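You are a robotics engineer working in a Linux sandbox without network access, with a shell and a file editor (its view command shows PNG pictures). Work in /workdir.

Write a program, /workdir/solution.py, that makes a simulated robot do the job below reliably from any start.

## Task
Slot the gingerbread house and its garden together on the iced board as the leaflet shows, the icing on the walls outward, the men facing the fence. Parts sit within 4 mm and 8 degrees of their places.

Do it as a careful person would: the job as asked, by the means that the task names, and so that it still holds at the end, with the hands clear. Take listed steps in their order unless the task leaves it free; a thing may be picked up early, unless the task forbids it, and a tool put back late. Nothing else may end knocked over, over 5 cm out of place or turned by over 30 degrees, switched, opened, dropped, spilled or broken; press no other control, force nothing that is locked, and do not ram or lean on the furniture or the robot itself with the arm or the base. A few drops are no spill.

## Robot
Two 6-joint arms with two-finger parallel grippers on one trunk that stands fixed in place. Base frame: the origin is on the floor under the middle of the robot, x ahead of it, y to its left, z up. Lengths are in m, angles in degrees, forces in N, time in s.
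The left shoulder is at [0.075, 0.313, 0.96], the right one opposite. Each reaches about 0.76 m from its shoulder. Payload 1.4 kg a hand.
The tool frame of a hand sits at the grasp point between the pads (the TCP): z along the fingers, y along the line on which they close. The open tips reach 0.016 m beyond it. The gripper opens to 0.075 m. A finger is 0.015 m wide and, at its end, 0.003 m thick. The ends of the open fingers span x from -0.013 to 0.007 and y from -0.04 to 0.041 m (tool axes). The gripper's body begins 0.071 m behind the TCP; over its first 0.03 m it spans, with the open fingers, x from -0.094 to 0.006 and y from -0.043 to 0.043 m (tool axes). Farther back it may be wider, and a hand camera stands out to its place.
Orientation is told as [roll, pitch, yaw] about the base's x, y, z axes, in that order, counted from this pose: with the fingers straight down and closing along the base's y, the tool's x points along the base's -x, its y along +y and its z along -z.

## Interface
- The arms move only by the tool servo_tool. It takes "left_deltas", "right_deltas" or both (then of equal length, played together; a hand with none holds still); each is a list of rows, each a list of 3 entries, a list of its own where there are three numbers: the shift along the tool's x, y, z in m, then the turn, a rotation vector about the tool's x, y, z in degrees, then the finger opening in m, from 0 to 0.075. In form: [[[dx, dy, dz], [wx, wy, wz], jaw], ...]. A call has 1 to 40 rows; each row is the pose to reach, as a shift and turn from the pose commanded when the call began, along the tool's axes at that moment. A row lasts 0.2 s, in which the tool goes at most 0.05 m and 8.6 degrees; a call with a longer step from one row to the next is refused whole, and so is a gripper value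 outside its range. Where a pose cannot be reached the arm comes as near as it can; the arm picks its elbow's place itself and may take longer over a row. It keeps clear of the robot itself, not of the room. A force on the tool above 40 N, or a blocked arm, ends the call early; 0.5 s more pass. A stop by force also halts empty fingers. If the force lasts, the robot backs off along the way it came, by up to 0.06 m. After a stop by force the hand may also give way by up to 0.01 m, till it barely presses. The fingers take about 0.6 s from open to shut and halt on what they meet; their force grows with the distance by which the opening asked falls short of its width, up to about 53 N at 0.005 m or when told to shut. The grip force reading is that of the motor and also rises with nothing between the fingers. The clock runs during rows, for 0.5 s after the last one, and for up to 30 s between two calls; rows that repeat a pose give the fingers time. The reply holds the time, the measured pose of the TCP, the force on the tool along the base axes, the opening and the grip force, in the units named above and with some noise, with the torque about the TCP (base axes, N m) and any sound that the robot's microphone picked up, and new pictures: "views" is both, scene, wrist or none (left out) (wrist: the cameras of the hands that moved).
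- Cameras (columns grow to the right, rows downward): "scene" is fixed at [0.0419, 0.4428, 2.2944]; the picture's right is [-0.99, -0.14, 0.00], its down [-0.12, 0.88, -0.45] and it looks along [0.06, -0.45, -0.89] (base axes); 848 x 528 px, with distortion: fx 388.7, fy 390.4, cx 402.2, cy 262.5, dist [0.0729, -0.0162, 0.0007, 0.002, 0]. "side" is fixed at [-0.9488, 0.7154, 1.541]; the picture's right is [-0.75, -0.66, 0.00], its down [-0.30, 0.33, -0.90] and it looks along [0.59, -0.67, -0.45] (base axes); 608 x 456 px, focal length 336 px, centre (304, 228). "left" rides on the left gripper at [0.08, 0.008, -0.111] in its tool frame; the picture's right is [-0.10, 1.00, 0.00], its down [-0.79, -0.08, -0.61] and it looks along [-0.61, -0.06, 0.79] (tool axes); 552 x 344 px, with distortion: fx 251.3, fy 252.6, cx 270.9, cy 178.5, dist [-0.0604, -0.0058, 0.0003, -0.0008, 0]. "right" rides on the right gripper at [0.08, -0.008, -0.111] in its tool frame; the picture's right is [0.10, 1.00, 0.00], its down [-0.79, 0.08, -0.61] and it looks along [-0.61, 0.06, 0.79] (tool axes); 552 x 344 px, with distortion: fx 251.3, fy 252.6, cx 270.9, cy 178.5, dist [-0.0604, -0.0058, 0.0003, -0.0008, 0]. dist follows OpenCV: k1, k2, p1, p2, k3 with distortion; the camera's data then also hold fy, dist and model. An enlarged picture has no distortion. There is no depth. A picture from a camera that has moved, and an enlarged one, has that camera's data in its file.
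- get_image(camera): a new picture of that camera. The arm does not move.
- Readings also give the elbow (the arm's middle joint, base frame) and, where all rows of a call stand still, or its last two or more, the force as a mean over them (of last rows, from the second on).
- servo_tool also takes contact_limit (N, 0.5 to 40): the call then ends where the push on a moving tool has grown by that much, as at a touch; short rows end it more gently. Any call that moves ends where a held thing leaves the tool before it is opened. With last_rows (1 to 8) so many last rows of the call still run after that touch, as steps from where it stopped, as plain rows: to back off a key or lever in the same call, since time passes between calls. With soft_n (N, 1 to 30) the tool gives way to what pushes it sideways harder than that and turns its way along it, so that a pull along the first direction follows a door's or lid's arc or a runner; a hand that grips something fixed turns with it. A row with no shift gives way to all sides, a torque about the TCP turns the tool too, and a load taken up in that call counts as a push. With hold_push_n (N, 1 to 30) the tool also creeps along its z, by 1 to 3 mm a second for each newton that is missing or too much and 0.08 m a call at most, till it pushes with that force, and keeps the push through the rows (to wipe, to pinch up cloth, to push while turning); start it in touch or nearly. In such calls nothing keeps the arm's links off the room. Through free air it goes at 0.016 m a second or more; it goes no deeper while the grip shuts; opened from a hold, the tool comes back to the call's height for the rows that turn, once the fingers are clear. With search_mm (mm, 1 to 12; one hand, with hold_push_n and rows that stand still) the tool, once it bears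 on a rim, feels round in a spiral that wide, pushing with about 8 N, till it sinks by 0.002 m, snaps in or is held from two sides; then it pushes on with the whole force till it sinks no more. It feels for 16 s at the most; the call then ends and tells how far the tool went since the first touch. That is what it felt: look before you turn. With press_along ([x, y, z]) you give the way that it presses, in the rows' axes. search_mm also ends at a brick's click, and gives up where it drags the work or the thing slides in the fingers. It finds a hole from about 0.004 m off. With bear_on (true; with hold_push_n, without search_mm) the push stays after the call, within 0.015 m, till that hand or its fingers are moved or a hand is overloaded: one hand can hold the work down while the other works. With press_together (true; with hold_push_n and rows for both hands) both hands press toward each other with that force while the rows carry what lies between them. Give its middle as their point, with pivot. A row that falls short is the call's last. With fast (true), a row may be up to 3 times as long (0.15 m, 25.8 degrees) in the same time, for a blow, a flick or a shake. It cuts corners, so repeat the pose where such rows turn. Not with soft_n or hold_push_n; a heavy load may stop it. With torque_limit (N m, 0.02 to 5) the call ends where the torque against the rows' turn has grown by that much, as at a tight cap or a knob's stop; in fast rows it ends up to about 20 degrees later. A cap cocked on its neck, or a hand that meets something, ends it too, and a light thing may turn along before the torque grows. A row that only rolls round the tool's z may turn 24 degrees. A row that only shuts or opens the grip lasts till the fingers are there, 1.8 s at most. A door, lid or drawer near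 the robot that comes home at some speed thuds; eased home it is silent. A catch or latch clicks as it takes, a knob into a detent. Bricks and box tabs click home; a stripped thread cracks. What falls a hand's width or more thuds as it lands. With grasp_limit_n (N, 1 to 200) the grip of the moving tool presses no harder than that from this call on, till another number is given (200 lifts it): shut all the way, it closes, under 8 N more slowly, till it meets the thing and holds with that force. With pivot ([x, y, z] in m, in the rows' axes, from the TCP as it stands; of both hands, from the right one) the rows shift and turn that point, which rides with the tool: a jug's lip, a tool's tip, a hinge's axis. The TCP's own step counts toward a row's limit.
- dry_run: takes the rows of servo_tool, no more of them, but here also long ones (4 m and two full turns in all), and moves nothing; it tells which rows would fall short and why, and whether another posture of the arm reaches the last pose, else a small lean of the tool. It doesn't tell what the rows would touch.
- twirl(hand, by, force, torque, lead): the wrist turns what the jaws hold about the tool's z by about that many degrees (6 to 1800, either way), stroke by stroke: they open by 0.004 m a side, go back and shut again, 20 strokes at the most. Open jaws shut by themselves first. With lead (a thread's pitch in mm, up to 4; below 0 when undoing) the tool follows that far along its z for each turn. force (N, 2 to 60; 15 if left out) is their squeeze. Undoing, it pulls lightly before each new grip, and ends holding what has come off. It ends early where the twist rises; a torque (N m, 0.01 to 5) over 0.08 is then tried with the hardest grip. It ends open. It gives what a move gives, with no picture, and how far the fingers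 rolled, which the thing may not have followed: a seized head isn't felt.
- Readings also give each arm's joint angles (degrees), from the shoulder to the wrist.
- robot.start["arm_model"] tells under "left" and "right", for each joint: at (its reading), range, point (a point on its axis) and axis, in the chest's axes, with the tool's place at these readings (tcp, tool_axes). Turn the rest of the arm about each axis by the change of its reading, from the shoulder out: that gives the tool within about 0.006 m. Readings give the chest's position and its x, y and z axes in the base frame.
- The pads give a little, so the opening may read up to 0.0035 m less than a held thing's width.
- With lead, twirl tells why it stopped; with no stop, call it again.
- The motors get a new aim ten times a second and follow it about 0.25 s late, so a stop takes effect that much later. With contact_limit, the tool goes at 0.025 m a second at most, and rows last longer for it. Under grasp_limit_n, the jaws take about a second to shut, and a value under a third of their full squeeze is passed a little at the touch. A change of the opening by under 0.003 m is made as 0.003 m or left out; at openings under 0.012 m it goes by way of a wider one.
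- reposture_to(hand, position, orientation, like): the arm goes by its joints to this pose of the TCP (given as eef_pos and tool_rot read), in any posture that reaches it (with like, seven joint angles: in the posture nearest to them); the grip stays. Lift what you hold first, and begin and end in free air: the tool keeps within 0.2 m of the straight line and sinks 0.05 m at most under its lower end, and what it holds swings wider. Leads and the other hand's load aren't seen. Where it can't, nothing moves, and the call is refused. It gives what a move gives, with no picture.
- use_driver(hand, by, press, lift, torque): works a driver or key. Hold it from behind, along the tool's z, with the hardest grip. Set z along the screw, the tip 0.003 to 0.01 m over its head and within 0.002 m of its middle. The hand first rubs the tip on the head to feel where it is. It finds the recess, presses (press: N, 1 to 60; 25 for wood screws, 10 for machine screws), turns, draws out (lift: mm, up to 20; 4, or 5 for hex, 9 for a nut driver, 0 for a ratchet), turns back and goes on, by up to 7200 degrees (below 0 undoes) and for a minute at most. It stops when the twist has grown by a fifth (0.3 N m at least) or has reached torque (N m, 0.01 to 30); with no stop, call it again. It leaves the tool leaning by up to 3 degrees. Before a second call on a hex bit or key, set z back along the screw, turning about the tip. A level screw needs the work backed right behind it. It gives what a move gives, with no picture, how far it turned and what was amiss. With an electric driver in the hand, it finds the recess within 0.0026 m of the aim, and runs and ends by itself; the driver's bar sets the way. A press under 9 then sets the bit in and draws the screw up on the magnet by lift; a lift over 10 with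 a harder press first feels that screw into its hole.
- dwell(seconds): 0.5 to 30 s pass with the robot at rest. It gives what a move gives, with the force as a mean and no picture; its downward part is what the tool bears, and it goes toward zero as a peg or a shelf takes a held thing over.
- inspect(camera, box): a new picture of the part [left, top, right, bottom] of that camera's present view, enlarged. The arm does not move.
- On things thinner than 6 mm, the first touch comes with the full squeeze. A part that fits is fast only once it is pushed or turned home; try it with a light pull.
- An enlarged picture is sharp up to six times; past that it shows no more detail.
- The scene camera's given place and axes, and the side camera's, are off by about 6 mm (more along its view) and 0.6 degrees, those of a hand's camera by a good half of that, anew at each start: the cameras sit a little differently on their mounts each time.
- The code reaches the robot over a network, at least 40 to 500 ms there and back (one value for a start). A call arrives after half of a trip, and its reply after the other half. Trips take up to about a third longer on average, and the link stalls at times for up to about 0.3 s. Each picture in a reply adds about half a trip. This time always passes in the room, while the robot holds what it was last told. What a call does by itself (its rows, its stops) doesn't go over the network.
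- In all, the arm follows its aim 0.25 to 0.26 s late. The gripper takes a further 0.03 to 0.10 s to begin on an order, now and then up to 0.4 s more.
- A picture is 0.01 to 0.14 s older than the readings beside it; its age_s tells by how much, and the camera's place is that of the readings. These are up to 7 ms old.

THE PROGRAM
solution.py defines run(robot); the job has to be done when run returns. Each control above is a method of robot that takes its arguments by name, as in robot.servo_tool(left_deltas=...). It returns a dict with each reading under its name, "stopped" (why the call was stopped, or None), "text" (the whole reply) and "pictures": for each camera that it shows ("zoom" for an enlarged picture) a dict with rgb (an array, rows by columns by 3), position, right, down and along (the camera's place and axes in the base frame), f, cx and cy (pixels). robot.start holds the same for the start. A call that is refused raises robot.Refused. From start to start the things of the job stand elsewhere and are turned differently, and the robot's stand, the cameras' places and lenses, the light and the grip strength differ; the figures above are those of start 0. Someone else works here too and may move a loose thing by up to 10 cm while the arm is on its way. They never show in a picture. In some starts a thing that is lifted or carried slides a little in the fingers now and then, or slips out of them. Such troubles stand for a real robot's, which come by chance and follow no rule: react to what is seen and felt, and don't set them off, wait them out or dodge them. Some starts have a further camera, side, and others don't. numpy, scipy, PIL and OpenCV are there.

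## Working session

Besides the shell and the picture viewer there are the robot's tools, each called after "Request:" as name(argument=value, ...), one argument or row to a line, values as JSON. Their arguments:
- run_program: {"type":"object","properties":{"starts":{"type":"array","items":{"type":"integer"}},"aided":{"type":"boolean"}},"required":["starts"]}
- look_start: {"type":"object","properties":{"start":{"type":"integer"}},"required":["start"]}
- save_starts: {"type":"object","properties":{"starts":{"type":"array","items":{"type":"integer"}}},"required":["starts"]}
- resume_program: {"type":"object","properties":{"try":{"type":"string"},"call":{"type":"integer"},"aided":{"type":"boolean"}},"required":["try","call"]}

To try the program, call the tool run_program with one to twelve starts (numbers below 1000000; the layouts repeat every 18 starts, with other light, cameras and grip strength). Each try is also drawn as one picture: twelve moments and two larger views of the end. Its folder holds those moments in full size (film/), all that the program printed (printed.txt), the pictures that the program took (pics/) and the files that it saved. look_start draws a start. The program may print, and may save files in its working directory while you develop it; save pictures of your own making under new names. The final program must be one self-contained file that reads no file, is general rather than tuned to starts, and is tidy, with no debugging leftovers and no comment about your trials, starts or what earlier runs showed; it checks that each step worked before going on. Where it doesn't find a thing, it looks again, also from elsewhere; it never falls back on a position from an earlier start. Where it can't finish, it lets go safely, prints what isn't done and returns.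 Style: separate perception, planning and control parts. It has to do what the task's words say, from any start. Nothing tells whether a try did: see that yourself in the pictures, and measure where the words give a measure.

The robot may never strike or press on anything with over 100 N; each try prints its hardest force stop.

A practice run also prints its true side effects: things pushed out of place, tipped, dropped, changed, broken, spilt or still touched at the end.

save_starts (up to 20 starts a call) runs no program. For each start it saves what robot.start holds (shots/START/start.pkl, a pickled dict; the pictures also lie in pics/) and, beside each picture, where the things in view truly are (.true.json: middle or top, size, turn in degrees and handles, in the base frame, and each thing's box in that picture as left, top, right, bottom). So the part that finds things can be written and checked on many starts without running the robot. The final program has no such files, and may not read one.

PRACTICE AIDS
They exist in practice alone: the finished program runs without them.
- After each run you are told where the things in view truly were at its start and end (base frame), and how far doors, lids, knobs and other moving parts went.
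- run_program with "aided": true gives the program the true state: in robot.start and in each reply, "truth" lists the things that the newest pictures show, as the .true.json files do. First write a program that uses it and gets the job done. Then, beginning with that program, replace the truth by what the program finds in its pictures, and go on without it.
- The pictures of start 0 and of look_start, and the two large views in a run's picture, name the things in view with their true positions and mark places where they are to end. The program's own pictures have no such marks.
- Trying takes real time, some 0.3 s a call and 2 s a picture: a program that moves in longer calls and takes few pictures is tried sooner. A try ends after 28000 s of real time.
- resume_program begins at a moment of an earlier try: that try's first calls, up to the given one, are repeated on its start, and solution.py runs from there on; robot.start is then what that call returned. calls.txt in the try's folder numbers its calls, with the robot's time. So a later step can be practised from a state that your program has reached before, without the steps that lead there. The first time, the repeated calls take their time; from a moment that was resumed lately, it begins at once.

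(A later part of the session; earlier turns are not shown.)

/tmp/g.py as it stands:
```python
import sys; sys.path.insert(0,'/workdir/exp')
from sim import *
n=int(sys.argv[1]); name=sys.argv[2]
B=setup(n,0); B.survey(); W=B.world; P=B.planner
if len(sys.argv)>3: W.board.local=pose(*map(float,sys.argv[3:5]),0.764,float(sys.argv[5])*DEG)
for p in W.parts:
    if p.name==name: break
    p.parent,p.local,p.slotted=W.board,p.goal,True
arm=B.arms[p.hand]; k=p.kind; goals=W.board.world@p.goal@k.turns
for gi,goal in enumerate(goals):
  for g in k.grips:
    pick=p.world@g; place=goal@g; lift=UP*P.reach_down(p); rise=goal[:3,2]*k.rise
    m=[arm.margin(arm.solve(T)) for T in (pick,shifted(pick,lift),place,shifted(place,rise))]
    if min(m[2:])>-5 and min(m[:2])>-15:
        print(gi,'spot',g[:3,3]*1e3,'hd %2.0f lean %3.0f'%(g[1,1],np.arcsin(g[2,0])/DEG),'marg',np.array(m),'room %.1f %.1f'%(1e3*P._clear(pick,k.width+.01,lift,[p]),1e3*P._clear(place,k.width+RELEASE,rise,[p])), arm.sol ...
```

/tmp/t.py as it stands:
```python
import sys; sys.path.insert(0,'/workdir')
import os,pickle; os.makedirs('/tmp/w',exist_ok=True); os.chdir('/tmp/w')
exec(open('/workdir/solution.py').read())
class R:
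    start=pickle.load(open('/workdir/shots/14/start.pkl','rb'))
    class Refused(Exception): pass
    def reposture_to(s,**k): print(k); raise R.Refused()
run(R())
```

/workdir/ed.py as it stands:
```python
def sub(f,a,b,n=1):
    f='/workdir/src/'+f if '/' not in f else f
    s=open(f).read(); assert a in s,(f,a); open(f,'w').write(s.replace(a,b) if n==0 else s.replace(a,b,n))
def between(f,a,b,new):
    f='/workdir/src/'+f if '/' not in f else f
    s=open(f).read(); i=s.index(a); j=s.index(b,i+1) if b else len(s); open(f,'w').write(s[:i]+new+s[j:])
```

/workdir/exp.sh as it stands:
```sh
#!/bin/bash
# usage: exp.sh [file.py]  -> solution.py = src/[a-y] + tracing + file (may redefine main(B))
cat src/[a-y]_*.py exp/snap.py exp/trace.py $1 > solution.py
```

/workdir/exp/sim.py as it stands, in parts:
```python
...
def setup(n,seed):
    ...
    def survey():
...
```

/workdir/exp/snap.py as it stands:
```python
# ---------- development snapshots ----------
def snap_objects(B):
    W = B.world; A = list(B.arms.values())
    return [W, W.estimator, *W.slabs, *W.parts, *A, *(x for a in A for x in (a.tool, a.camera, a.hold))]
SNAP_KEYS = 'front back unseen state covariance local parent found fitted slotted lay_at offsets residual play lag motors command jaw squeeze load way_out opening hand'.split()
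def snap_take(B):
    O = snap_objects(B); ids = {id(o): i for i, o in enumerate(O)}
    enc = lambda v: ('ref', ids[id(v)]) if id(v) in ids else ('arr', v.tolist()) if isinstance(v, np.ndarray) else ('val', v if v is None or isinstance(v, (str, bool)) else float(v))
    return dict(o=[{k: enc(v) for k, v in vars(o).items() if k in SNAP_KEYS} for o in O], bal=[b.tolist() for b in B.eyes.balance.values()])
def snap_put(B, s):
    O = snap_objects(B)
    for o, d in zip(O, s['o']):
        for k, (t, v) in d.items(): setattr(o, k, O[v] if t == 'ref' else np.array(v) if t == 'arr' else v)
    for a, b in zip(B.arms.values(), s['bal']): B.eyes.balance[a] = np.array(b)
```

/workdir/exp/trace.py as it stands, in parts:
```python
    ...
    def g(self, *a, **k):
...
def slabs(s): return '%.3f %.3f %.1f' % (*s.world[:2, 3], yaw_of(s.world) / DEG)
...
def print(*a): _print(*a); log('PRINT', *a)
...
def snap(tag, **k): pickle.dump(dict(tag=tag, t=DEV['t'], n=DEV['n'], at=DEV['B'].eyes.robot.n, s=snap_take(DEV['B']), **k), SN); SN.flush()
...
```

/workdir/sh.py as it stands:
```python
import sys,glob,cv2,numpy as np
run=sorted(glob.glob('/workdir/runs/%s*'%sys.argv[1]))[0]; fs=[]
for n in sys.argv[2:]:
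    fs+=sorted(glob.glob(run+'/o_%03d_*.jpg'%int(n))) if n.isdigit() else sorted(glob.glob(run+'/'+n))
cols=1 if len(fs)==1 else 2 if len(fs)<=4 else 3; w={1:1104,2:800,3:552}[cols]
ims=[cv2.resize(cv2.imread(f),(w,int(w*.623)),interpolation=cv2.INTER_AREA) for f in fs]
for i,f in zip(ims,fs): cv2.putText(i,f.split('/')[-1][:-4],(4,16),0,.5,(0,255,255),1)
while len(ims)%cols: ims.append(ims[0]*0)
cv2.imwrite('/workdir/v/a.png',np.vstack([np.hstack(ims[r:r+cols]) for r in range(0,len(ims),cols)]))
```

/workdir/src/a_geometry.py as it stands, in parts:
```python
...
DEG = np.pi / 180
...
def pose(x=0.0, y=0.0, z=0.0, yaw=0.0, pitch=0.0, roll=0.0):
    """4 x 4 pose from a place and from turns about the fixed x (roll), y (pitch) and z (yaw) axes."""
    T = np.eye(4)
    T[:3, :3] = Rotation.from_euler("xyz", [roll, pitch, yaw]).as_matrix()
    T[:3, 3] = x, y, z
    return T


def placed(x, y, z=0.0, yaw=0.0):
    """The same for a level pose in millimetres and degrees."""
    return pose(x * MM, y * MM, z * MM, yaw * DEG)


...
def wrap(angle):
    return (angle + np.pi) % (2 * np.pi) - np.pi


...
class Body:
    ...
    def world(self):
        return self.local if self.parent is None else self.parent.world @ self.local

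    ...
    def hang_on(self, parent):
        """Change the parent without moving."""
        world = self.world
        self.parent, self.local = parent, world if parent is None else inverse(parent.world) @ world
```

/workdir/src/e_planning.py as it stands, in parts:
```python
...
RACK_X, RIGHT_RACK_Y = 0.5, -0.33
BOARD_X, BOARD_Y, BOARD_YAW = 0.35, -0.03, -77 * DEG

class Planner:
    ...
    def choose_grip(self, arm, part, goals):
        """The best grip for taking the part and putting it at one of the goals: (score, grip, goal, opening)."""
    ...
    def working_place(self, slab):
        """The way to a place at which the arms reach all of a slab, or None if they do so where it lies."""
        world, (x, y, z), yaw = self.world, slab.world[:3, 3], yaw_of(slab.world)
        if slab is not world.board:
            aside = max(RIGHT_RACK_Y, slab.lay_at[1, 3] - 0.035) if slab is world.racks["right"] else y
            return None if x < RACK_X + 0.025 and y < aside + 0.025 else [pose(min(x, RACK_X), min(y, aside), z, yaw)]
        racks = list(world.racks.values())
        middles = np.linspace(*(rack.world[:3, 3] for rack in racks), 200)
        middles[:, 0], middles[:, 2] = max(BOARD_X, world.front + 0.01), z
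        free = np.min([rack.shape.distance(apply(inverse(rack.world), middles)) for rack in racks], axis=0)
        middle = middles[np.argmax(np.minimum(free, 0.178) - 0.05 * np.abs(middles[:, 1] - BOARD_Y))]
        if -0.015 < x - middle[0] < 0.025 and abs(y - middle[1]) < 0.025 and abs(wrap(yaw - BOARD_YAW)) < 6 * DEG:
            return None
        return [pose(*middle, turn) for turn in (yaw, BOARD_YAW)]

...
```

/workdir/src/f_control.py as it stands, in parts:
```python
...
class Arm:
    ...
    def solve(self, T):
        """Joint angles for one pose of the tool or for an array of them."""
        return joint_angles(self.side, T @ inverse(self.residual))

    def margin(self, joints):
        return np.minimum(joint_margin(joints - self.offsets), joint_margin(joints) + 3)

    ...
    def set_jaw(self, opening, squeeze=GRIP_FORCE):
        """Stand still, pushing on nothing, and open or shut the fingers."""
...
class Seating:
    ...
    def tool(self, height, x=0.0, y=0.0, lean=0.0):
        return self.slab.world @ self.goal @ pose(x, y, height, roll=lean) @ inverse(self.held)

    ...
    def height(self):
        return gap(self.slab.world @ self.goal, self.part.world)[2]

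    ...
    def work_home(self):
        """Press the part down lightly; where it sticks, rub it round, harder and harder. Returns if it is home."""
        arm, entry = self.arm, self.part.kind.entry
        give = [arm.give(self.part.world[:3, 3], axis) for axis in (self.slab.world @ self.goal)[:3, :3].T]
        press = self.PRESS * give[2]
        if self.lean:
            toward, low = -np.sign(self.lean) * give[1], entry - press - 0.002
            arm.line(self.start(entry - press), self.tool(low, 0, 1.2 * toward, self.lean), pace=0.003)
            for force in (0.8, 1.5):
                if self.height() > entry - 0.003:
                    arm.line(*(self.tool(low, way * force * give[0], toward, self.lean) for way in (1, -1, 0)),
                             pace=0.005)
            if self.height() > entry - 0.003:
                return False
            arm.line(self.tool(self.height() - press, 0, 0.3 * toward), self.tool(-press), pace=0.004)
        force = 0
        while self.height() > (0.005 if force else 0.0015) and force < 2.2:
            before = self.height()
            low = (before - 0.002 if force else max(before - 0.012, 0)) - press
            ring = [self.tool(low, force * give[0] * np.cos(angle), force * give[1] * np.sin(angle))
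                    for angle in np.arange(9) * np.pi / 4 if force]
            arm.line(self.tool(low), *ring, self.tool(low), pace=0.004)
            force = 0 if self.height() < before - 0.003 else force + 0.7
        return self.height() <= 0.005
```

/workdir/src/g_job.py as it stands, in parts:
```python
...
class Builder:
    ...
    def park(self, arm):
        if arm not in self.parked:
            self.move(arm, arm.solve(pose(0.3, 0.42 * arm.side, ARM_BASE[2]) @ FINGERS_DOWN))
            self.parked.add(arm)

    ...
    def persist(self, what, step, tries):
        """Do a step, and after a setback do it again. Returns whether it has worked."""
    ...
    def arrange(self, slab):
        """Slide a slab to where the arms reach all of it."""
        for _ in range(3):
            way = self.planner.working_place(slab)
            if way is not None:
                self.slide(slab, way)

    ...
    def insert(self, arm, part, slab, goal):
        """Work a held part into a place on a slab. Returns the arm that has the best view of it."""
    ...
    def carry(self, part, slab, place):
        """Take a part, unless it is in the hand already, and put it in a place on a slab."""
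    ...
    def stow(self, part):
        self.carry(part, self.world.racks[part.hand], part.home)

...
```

```bash
cd /workdir
cat > exp/yaws.py <<'EOF'
import sys; sys.path.insert(0,'/workdir/exp')
from sim import *
B=setup(14,0); B.survey(); W=B.world; P=B.planner
print(' '*16,' '.join('%5s'%(p.name[0]+p.name.split()[-1][:4]) for p in W.parts))
W.parts[7].local=W.parts[7].home
for p in W.parts[5:7]: p.parent=W.racks[p.hand]; p.local=p.home@placed(0,0,0,0)
st=[(p.parent,p.local) for p in W.parts]
for x,y,yaw in eval(sys.argv[1]):
    W.board.local=pose(x,y,0.764,yaw*DEG); out=[]
    for p,(a,b) in zip(W.parts,st): p.parent,p.local=a,b
    for p in W.parts:
        r=P.choose_grip(B.arms[p.hand],p,W.board.world@p.goal@p.kind.turns); arm=B.arms[p.hand]
        out.append('%2.0f/%2.0f'%(arm.margin(arm.solve(r[2]@r[1])),abs(np.arcsin(r[1][2,0])/DEG)) if r else '  -  ')
        p.parent,p.local=W.board,p.goal
    print('%.2f %5.2f %4d '%(x,y,yaw),' '.join(out),flush=True)
EOF
python exp/yaws.py "[(x,y,w) for x in (.35,.39) for y in (-.07,.03) for w in (-78,-70,-62)]"
```

```text
                 dgabl wgabl lwall rwall ddoor lroof rroof rstic stree ttree  lman  rman lfenc rfenc lpost rpost
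0.35 -0.07  -78  21/15 21/ 0 28/20 33/ 5 16/20 29/ 0 37/ 0 19/ 0 38/15 22/10 39/15 26/ 0 36/ 0 41/ 0 27/ 0 37/ 0
0.35 -0.07  -70  22/15 21/ 0 28/20 32/ 5 19/ 0 23/ 0 28/ 0 21/ 0 40/15 24/10 39/15 33/ 0 35/ 0 42/ 0 24/ 0 49/ 0
0.35 -0.07  -62  22/15 22/ 0 29/20 31/ 5 19/ 0 32/ 0 19/ 0 21/ 0 42/15 22/ 5 38/15 36/ 0 32/ 0 33/ 0 22/ 0 44/ 0
0.35  0.03  -78  25/ 0 20/30 34/ 5 26/10 12/25 48/ 0 33/ 0 18/ 0 46/15 25/40 49/15 32/ 5 48/ 0 45/ 0 40/ 0 23/ 0
0.35  0.03  -70  24/ 0 16/35 36/ 5 25/10 17/15 25/ 0 29/ 0 16/ 0 48/15 22/30 49/15 20/ 0 47/ 0 45/ 0 38/ 0 41/ 0
0.35  0.03  -62  24/ 0 17/35 37/ 5 29/20 19/ 0 39/ 0 23/ 0 13/ 0 49/15 21/25 49/15 28/ 0 46/ 0 24/ 0 37/ 0 27/ 0
0.39 -0.07  -78  19/20 16/ 5 25/25 27/ 5 13/25 25/ 0 31/ 0 22/ 0 33/15 24/20 35/15 27/ 0 33/ 0 50/ 0 28/ 0 31/ 0
0.39 -0.07  -70  20/20 19/ 5 25/25 30/10 16/ 5 19/ 0 25/ 0 19/ 0 35/15 23/15 35/15 32/ 0 31/ 0 33/ 0 21/ 0 22/ 0
0.39 -0.07  -62  21/20 17/ 5 25/25 29/10 14/10 28/ 0 21/10 15/ 0 37/15 25/15 35/15 29/ 0 29/ 0 29/ 0 25/ 0 45/ 0
0.39  0.03  -78  23/ 5 19/45 28/ 5 26/20 41/40 27/ 0 26/ 0  8/ 0 41/15 28/50 45/15 26/ 5 45/ 0 41/ 0 20/ 0 27/ 0
0.39  0.03  -70  23/ 5 16/45 30/ 5 25/20 15/25 22/ 0 21/ 0   -   43/15 32/50 45/15 22/ 0 44/ 0 17/ 0 29/ 0 17/ 0
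0.39  0.03  -62  22/ 5   -   31/ 5 28/25 17/ 5 32/ 0 18/ 0   -   45/15 32/45 45/15 22/ 0 42/ 0 27/ 0 23/ 0 22/ 0
```

```bash
cd /workdir && python - <<'EOF'
from ed import *
sub('e_planning.py',"0.35, -0.03, -77 * DEG","0.35, -0.05, -72 * DEG")
sub('e_planning.py',"abs(wrap(yaw - BOARD_YAW)) < 6 * DEG","abs(wrap(yaw - BOARD_YAW)) < 4 * DEG")
sub('f_control.py',"""            low = (before - 0.002 if force else max(before - 0.012, 0)) - press
""","""            low = max((before - 0.002 if force else before - 0.012) - press, -0.001 if before > 0.005 else -press)
""")
sub('f_control.py',"self.height() > (0.005 if force else 0.0015) and","self.height() > (0.005 if force else 0.003) and")
sub('f_control.py',"0.3 * toward), self.tool(-press), pace","0.3 * toward), self.tool(-0.001), pace")
EOF
cat > exp/keep.py <<'EOF'
def main(B):
    world = B.world
    B.survey()
    for slab in world.slabs[::-1]:
        B.persist(slab.name, lambda: B.arrange(slab), 3)
    for part in world.parts:
        if not B.persist(part.name, lambda: B.carry(part, world.board, part.goal), 3):
            arm = B.arms[part.hand]
            if arm.load is not None:
                if not B.persist('stow', lambda: B.stow(part), 1):
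                    arm.set_jaw(0.03); part.hang_on(None); part.found = False; arm.load = None
    for arm in B.arms.values():
        B.park(arm)
EOF
./exp.sh exp/keep.py && python /tmp/t.py 2>&1 | tail -2
```

```text
AttributeError: 'R' object has no attribute 'servo_tool'
t 0 calls 2 real 2 cpu 3 fitted: 0000000000000000
```

Request:
run_program(
  starts=[14,1,10,15],
)

```text
start 14: the program ran to its end; ended at 1216 s after 589 calls; force stops 0; side effects: house roof l broken; house roof r broken; picture: runs/021_start14/film.png
truly, at the start (base frame, m): iced cake board middle [0.376, -0.021, 0.752], turned -82.0 degrees; door gable middle [0.464, 0.325, 0.807], turned -90.0 degrees; window gable middle [0.464, -0.365, 0.807], turned -90.0 degrees; gingerbread wall middle [0.404, 0.325, 0.781], turned -90.0 degrees; gingerbread wall middle [0.404, -0.365, 0.781], turned -90.0 degrees; gingerbread door middle [0.349, 0.255, 0.774], turned -90.0 degrees; short tree biscuit middle [0.464, 0.21, 0.779], turned -90.0 degrees; tall tree biscuit middle [0.464, -0.25, 0.788], turned -90.0 degrees; gingerbread man middle [0.404, 0.21, 0.784], turned -90.0 degrees; gingerbread man middle [0.404, -0.25, 0.784], turned -90.0 degrees; gingerbread fence middle [0.349, 0.34, 0.768], turned -90.0 degrees; gingerbread fence middle [0.349, -0.38, 0.768], turned -90.0 degrees; short peppermint stick middle [0.349, 0.19, 0.775], turned -90.0 degrees; short peppermint stick middle [0.349, -0.23, 0.775], turned -90.0 degrees; gingerbread roof middle [0.274, 0.325, 0.769], turned -90.0 degrees; gingerbread roof middle [0.245, -0.411, 0.769], turned 136.0 degrees
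truly, at the end (base frame, m): iced cake board middle [0.348, -0.024, 0.752], turned -75.0 degrees; door gable middle [0.355, -0.023, 0.815], turned -75.0 degrees; window gable middle [0.425, -0.003, 0.814], turned 105.0 degrees; gingerbread wall middle [0.378, 0.024, 0.8], turned -164.0 degrees; gingerbread wall middle [0.399, -0.053, 0.8], turned 15.0 degrees; gingerbread door middle [0.306, 0.049, 0.767], turned 28.0 degrees; short tree biscuit middle [0.357, 0.09, 0.786], turned -75.0 degrees; tall tree biscuit middle [0.357, 0.088, 0.807], turned 15.0 degrees; gingerbread man middle [0.385, 0.251, 0.76], turned 180.0 degrees; gingerbread man middle [0.425, -0.276, 0.76], turned -166.0 degrees; gingerbread fence middle [0.352, 0.339, 0.768], turned -90.0 degrees; gingerbread fence middle [0.283, -0.133, 0.775], turned -75.0 degrees; short peppermint stick middle [0.328, 0.128, 0.746], turned 103.0 degrees; short peppermint stick middle [0.268, -0.075, 0.788], turned -60.0 degrees; gingerbread roof middle [0.276, 0.326, 0.769], turned -90.0 degrees; gingerbread roof middle [0.274, -0.375, 0.769], turned -94.0 degrees
door: it does not go in
door: it does not go in
door: it does not go in
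stow: it is not to be seen over the left rack
left roof: it is not to be seen over the board
left roof: it is not to be seen over the board
left roof: it is not to be seen over the board
stow: it is not to be seen over the left rack
right roof: it does not sit in its place
right roof: it is not to be seen over the board
right roof: it is not to be seen over the board
stow: it is not to be seen over the right rack
ridge stick: it does not sit in its place
ridge stick: it is not where it was
ridge stick: no grip reaches it
short tree: it is not to be seen over the board
left man: it does not go in
left man: it does not go in
left man: it does not go in
stow: it does not go in
right man: it is not to be seen over the board
right man: it is not to be seen over the board
right man: it is not to be seen over the board
stow: it is not to be seen over the right rack
left fence: it is not to be seen over the board
left fence: it is not to be seen over the board
left fence: it is not to be seen over the board
stow: it is not to be seen over the left rack
left post: it is not where it was
left post: it is not where it was
left post: it is not where it was
right post: it does not sit in its place
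right post: it is not where it was
right post: the fingers shut to 0 mm instead of 12
t 1216 calls 447 real 1732 cpu 93 fitted: 1111000011000100

start 1: the program ran to its end; ended at 1368 s after 580 calls; force stops 0; side effects: none; picture: runs/021_start1/film.png
truly, at the start (base frame, m): iced cake board middle [0.384, -0.027, 0.752], turned -88.0 degrees; door gable middle [0.514, 0.325, 0.807], turned -90.0 degrees; window gable middle [0.512, -0.389, 0.807], turned -89.0 degrees; gingerbread wall middle [0.454, 0.325, 0.781], turned -90.0 degrees; gingerbread wall middle [0.452, -0.389, 0.781], turned -89.0 degrees; gingerbread door middle [0.399, 0.255, 0.774], turned -90.0 degrees; short tree biscuit middle [0.514, 0.21, 0.779], turned -90.0 degrees; tall tree biscuit middle [0.511, -0.274, 0.788], turned -89.0 degrees; gingerbread man middle [0.454, 0.21, 0.784], turned -90.0 degrees; gingerbread man middle [0.451, -0.274, 0.784], turned -89.0 degrees; gingerbread fence middle [0.399, 0.34, 0.768], turned -90.0 degrees; gingerbread fence middle [0.398, -0.405, 0.768], turned -89.0 degrees; short peppermint stick middle [0.399, 0.19, 0.775], turned -90.0 degrees; short peppermint stick middle [0.396, -0.255, 0.775], turned -89.0 degrees; gingerbread roof middle [0.324, 0.325, 0.769], turned -90.0 degrees; gingerbread roof middle [0.323, -0.391, 0.769], turned -89.0 degrees
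truly, at the end (base frame, m): iced cake board middle [0.344, -0.043, 0.752], turned -71.0 degrees; door gable middle [0.349, -0.042, 0.814], turned -71.0 degrees; window gable middle [0.416, -0.018, 0.814], turned 109.0 degrees; gingerbread wall middle [0.37, 0.009, 0.8], turned -161.0 degrees; gingerbread wall middle [0.397, -0.067, 0.8], turned 19.0 degrees; gingerbread door middle [0.335, -0.066, 0.781], turned -161.0 degrees; short tree biscuit middle [0.342, 0.07, 0.786], turned -71.0 degrees; tall tree biscuit middle [0.343, 0.07, 0.807], turned 19.0 degrees; gingerbread man middle [0.278, 0.008, 0.791], turned -70.0 degrees; gingerbread man middle [0.4, -0.138, 0.791], turned -71.0 degrees; gingerbread fence middle [0.4, 0.341, 0.768], turned -90.0 degrees; gingerbread fence middle [0.397, -0.404, 0.768], turned -89.0 degrees; short peppermint stick middle [0.25, -0.047, 0.786], turned -145.0 degrees; short peppermint stick middle [0.396, -0.255, 0.775], turned -89.0 degrees; gingerbread roof middle [0.37, 0.011, 0.857], turned 109.0 degrees; gingerbread roof middle [0.397, -0.071, 0.857], turned -71.0 degrees
door: it does not go in
door: the board has been moved
ridge stick: it is not to be seen over the board
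right man: it does not sit in its place
left fence: it is not to be seen over the board
left fence: it is not to be seen over the board
left fence: it is not to be seen over the board
stow: it does not sit in its place
right fence: it does not go in
right fence: it does not go in
right fence: it is not to be seen over the board
left post: it does not go in
left post: it does not sit in its place
left post: it is not where it was
right post: it does not go in
right post: the right arm stopped (it fell short)
right post: it does not go in
t 1368 calls 451 real 2042 cpu 113 fitted: 1111111111110000

start 10: the program ran to its end; ended at 1474 s after 701 calls; force stops 0; side effects: none; picture: runs/021_start10/film.png
truly, at the start (base frame, m): iced cake board middle [0.332, 0.061, 0.752], turned 180.0 degrees; door gable middle [0.464, 0.375, 0.807], turned -90.0 degrees; window gable middle [0.467, -0.3, 0.807], turned -87.0 degrees; gingerbread wall middle [0.404, 0.375, 0.781], turned -90.0 degrees; gingerbread wall middle [0.407, -0.303, 0.781], turned -87.0 degrees; gingerbread door middle [0.349, 0.305, 0.774], turned -90.0 degrees; short tree biscuit middle [0.464, 0.26, 0.779], turned -90.0 degrees; tall tree biscuit middle [0.461, -0.185, 0.788], turned -87.0 degrees; gingerbread man middle [0.404, 0.26, 0.784], turned -90.0 degrees; gingerbread man middle [0.401, -0.188, 0.784], turned -87.0 degrees; gingerbread fence middle [0.349, 0.39, 0.768], turned -90.0 degrees; gingerbread fence middle [0.353, -0.321, 0.768], turned -87.0 degrees; short peppermint stick middle [0.349, 0.24, 0.775], turned -90.0 degrees; short peppermint stick middle [0.345, -0.171, 0.775], turned -87.0 degrees; gingerbread roof middle [0.274, 0.375, 0.769], turned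 -90.0 degrees; gingerbread roof middle [0.225, -0.294, 0.769], turned 88.0 degrees
truly, at the end (base frame, m): iced cake board middle [0.357, 0.009, 0.752], turned -71.0 degrees; door gable middle [0.363, 0.012, 0.813], turned -71.0 degrees; window gable middle [0.43, 0.035, 0.815], turned 109.0 degrees; gingerbread wall middle [0.383, 0.061, 0.8], turned -161.0 degrees; gingerbread wall middle [0.409, -0.014, 0.8], turned 19.0 degrees; gingerbread door middle [0.384, 0.29, 0.76], turned 175.0 degrees; short tree biscuit middle [0.463, 0.26, 0.779], turned -90.0 degrees; tall tree biscuit middle [0.466, -0.223, 0.789], turned -89.0 degrees; gingerbread man middle [0.405, 0.236, 0.776], turned -88.0 degrees; gingerbread man middle [0.406, -0.225, 0.784], turned -89.0 degrees; gingerbread fence middle [0.348, 0.39, 0.768], turned -90.0 degrees; gingerbread fence middle [0.359, -0.358, 0.767], turned -88.0 degrees; short peppermint stick middle [0.262, 0.006, 0.787], turned -130.0 degrees; short peppermint stick middle [0.35, -0.207, 0.775], turned -88.0 degrees; gingerbread roof middle [0.375, 0.12, 0.776], turned 108.0 degrees; gingerbread roof middle [0.411, -0.017, 0.857], turned -71.0 degrees
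right wall: it does not sit in its place
right wall: the fingers have met something
right wall: it is not where it was
door: it is not to be seen over the board
door: it is not to be seen over the board
door: the board has been moved
stow: it is not to be seen over the left rack
left roof: it is not to be seen over the board
left roof: it does not sit in its place
left roof: it is not where it was
ridge stick: it is not to be seen over the board
ridge stick: it is not to be seen over the board
ridge stick: it is not to be seen over the board
short tree: it does not go in
short tree: it is not to be seen over the board
short tree: it does not go in
tall tree: it is not to be seen over the board
tall tree: it is not to be seen over the board
tall tree: it is not to be seen over the board
left man: it is not to be seen over the board
left man: it does not go in
left man: it does not go in
stow: it does not go in
right man: it is not to be seen over the board
right man: it is not to be seen over the board
right man: it is not to be seen over the board
left fence: it is not to be seen over the board
left fence: it is not to be seen over the board
left fence: it is not to be seen over the board
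stow: it does not sit in its place
right fence: it does not sit in its place
right fence: it is not to be seen over the board
right fence: it is not to be seen over the board
stow: it is not to be seen over the right rack
right post: it is not where it was
right post: it is not where it was
right post: it is not where it was
t 1474 calls 527 real 2111 cpu 134 fitted: 1110001000000010

start 15: the program ran to its end; ended at 1409 s after 643 calls; force stops 0; side effects: house post l is still touched; picture: runs/021_start15/film.png
truly, at the start (base frame, m): iced cake board middle [0.343, 0.038, 0.752], turned -14.0 degrees; door gable middle [0.464, 0.375, 0.807], turned -90.0 degrees; window gable middle [0.455, -0.319, 0.807], turned -91.0 degrees; gingerbread wall middle [0.404, 0.375, 0.781], turned -90.0 degrees; gingerbread wall middle [0.395, -0.318, 0.781], turned -91.0 degrees; gingerbread door middle [0.349, 0.305, 0.774], turned -90.0 degrees; short tree biscuit middle [0.464, 0.26, 0.779], turned -90.0 degrees; tall tree biscuit middle [0.457, -0.204, 0.788], turned -91.0 degrees; gingerbread man middle [0.404, 0.26, 0.784], turned -90.0 degrees; gingerbread man middle [0.397, -0.203, 0.784], turned -91.0 degrees; gingerbread fence middle [0.349, 0.39, 0.768], turned -90.0 degrees; gingerbread fence middle [0.34, -0.332, 0.768], turned -91.0 degrees; short peppermint stick middle [0.349, 0.24, 0.775], turned -90.0 degrees; short peppermint stick middle [0.342, -0.182, 0.775], turned -91.0 degrees; gingerbread roof middle [0.274, 0.375, 0.769], turned -90.0 degrees; gingerbread roof middle [0.252, -0.359, 0.769], turned -90.0 degrees
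truly, at the end (base frame, m): iced cake board middle [0.36, 0.021, 0.752], turned -68.0 degrees; door gable middle [0.37, 0.025, 0.814], turned -68.0 degrees; window gable middle [0.437, 0.051, 0.814], turned 112.0 degrees; gingerbread wall middle [0.385, 0.075, 0.802], turned -158.0 degrees; gingerbread wall middle [0.415, 0.001, 0.802], turned 22.0 degrees; gingerbread door middle [0.351, -0.004, 0.781], turned -158.0 degrees; short tree biscuit middle [0.462, 0.262, 0.779], turned -89.0 degrees; tall tree biscuit middle [0.455, -0.208, 0.788], turned -91.0 degrees; gingerbread man middle [0.402, 0.261, 0.784], turned -90.0 degrees; gingerbread man middle [0.393, -0.209, 0.784], turned -91.0 degrees; gingerbread fence middle [0.35, 0.392, 0.768], turned -90.0 degrees; gingerbread fence middle [0.334, -0.338, 0.768], turned -91.0 degrees; short peppermint stick middle [0.075, 0.053, 0.1], turned -137.0 degrees; short peppermint stick middle [0.286, -0.039, 0.786], turned 142.0 degrees; gingerbread roof middle [0.394, 0.081, 0.857], turned 110.0 degrees; gingerbread roof middle [0.425, 0.001, 0.857], turned -69.0 degrees
board: the fingers have met something
left roof: it does not sit in its place
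left roof: it is not where it was
left roof: the left roof is nowhere to be seen
ridge stick: the fingers shut to 0 mm instead of 12
ridge stick: it is not where it was
ridge stick: it is not to be seen over the board
short tree: it does not go in
short tree: it does not go in
short tree: it does not go in
tall tree: it is not to be seen over the board
tall tree: it is not to be seen over the board
tall tree: it is not to be seen over the board
left man: it is not to be seen over the board
left man: it is not to be seen over the board
left man: it is not to be seen over the board
stow: it does not sit in its place
right man: it is not to be seen over the board
right man: it is not to be seen over the board
right man: it is not to be seen over the board
left fence: it is not to be seen over the board
left fence: it is not to be seen over the board
left fence: it is not to be seen over the board
stow: it does not sit in its place
right fence: it is not to be seen over the board
right fence: it is not to be seen over the board
right fence: it is not to be seen over the board
stow: it is not to be seen over the right rack
left post: it is not where it was
left post: it is not where it was
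left post: it is not where it was
right post: it is not to be seen over the board
right post: it does not go in
right post: it does not sit in its place
t 1408 calls 487 real 2657 cpu 160 fitted: 1111101000000000
```

```bash
cd /workdir
grep -h TEXT runs/021_*/log.txt | cut -c1-200; cut -c1-150 runs/021_start14/log.txt | grep -v -e choose_view -e 'track.*True 0.[89]' | awk '/carry left roof board/{f=1} /carry ridge/{f=0} f' | head -70
```

```text
 1276      TEXT ['right hand out of reach, approached as far as the arm can: row 11 (row 11: the arm would meet the other arm; short by 0.005 m and 0.0 degrees)']
  349    TEXT ['heard: thud']
  281    TEXT ['heard: thud, thud']
  375  > carry left roof board
  375   > pick left left roof board
  375    choose_grip left left roof score 14.2 lean 0 open 44 
  380    track left left rack True 0.76 0.446 0.335 -87.7 res [-1.1 -0.1 -1.7 -0.0 -0.7 -0.2] 
  380    refit left left roof 0.93 [-0.1 0.2 0.2 0.1 0.1 0.0] #36@197 
  389    set_jaw  17.2 
  392    line  [-70.0 -75.8 57.2 -0.0 0.5 0.3] 
  392   > insert left left roof board
  401    align left right left roof board False 0.25 hold [0.7 -0.4 0.2 0.2 0.3 0.5] err [10.1 65.8 55.7 -32.8 -1.2 98.6] #37@209 #38@209 
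  410     track left board True 0.74,0.74,0.77 0.350 -0.019 -72.7 res [2.1 0.6 0.8 0.5 -0.2 -0.4] 
  410    align left left roof board False 0.36 hold [0.6 0.2 0.2 0.0 0.3 1.3] err [4.4 -0.0 29.5 0.9 -0.8 0.2] #39@212  
  410  PRINT left roof: it is not to be seen over the board
  410  > carry left roof board
  410   > insert left left roof board
  420    align left right left roof board False 0.27 hold [-0.2 0.2 1.2 0.0 0.2 1.7] err [5.0 64.8 57.3 -33.4 -1.1 96.6] #40@216 #41@216 
  429     track left board True 0.77 0.350 -0.019 -72.7 res [0.6 0.9 -0.2 0.4 -0.4 -0.1] 
  429    align left left roof board False 0.34 hold [-0.1 -0.3 1.1 0.3 0.2 1.0] err [3.5 1.9 30.9 0.8 -0.9 1.3] #42@219  
  429  PRINT left roof: it is not to be seen over the board
  429  > carry left roof board
  429   > insert left left roof board
  439    align left right left roof board False 0.26 hold [0.9 -0.4 -0.1 0.3 0.6 1.0] err [6.4 67.5 56.9 -33.3 -1.4 97.7] #43@223 #44@223 
  449     track left board True 0.75,0.75,0.77 0.350 -0.019 -72.7 res [1.4 0.7 0.2 0.5 -0.3 -0.3] 
  449    align left left roof board False 0.34 hold [0.8 0.1 -0.1 0.0 0.5 1.5] err [4.7 1.3 29.7 0.7 -0.6 0.5] #45@226  
  449  PRINT left roof: it is not to be seen over the board
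  449  > carry left roof left rack
  449   > insert left left roof left rack
  459    align left right left roof board False 0.27 hold [0.1 0.3 0.8 0.0 0.4 1.7] err [282.3 37.2 131.8 24.8 1.7 -58.6] #46@230 #47@230 
  469     track left left rack True 0.79 0.445 0.334 -87.6 res [-1.6 0.4 -1.5 0.3 -0.6 0.1] 
  469    align left left roof left rack False 0.23 hold [0.1 0.2 0.8 -0.0 0.4 1.8] err [-1.4 2.6 33.2 0.8 -0.0 -1.1] #48@233  
  469  PRINT stow: it is not to be seen over the left rack
  471  set_jaw  30.1 
  471  > carry right roof board
  471   > pick right right roof board
  471    choose_grip right right roof score 13.3 lean 0 open 30 
  477    refit right right roof 0.92 [-0.0 0.0 0.3 -0.1 0.0 0.1] #49@239 
  486    set_jaw  18.3 
  488    line  [737.8 -26.9 46.0 0.7 -0.2 -133.8] 
  488   > insert right right roof board
  496     track right board True 0.52,0.90 0.350 -0.019 -72.7 res [0.7 -1.3 0.7 0.1 -0.2 -0.1] 
  496    align right left right roof board True 0.52 hold [-2.1 0.1 1.9 -0.0 1.0 -1.2] err [-7.2 -109.8 44.4 35.9 -31.4 -68.8] #50@252 #51@252 
  504    align right right roof board True 0.46 hold [-2.0 0.1 2.0 -0.2 1.0 -1.3] err [2.9 -1.6 30.7 -0.8 -0.6 0.2] #52@255  
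  506    line  [1.3 -1.9 16.5 -0.3 -0.4 -0.4] 
  506    > work_home 
  508     line  [-0.5 4.1 4.5 1.0 0.1 0.1] 
  509     line  [-1.6 5.7 1.1 1.1 0.2 0.5] 
  509    work_home  True 
  511   set_jaw  29.3 
  513   track right board False 0.58,0.57,0.52 0.350 -0.019 -72.7 res [1.4 -0.2 0.2 -0.1 0.2 -0.1]#53@262 
  513   find right board False 0.53,0.27,0.34,0.20 0.350 -0.019 -72.7 [ 1.9 -0.4  0.1 -2.3  1.8  1.3] #54@262 (0.9s)
  513  PRINT right roof: it does not sit in its place
  513  > carry right roof board
  513   > pick right right roof board
  513    choose_grip right right roof score 16.0 lean 0 open 44 
  521    track right board True 0.78 0.350 -0.019 -72.7 res [0.1 -0.4 -0.7 0.2 -0.3 0.0] 
  521    refit right right roof 0.70 [0.1 0.0 0.6 -0.0 -0.7 -0.0] #55@265 
  530    set_jaw  17.6 
  532   > insert right right roof board
  542     track left board False 0.78,0.54,0.54,0.55 0.350 -0.019 -72.7 res [-0.7 0.6 -0.9 -0.2 -0.2 0.0]#56@276 
  542     find left board False 0.57,0.36,0.23,0.14 0.350 -0.019 -72.7 [-3.2 -0.1  1.   3.1 -2.4  5.4] #57@276 (0.8s)
  542    align right left right roof board False 0.07 hold [-0.0 -0.0 -0.0 0.1 -0.0 0.0] err [-15.1 -94.8 45.0 -13.7 -48.1 101.9] #58@277 #59@277 (1.4
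  553     track right board True 0.71,0.72,0.69 0.350 -0.019 -72.7 res [-1.0 -0.3 0.0 0.0 -0.2 0.0] 
  553    align right right roof board False 0.06 hold [-0.0 -0.1 -0.0 0.1 -0.0 -0.0] err [6.1 0.7 29.7 -0.3 -0.6 -0.9] #60@280  
  553  PRINT right roof: it is not to be seen over the board
  553  > carry right roof board
  553   > insert right right roof board
  563     track left board False 0.54,0.55,0.55 0.350 -0.019 -72.7 res [-0.7 0.6 -0.9 -0.2 -0.2 0.0]#61@283 
  563     find left board False 0.58,0.56,0.55,0.16 0.350 -0.019 -72.7 [-3.3 -0.1  1.   3.1 -2.4  5.4] #62@283 (0.8s)
  563    align right left right roof board False 0.09 hold [0.0 -0.1 -0.0 0.2 0.0 -0.2] err [-17.3 -94.0 47.3 -13.0 -48.5 102.1] #63@284 #64@284 (1.4s
  574     track right board True 0.72,0.71,0.72 0.350 -0.019 -72.7 res [-0.8 -0.1 -0.4 0.0 -0.3 0.1] 
  574    align right right roof board False 0.05 hold [-0.0 -0.1 -0.0 0.2 -0.0 -0.3] err [5.5 0.2 28.6 -0.8 -0.5 -0.9] #65@287  
```

```bash
cd /workdir && python sh.py 021_start14 37 38 39 53 59 60; ls runs/021_start14/film
```

```text
00_0s.png
01_45s.png
02_83s.png
03_139s.png
04_203s.png
05_288s.png
06_401s.png
07_559s.png
08_728s.png
09_901s.png
10_1061s.png
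11_1216s.png
```

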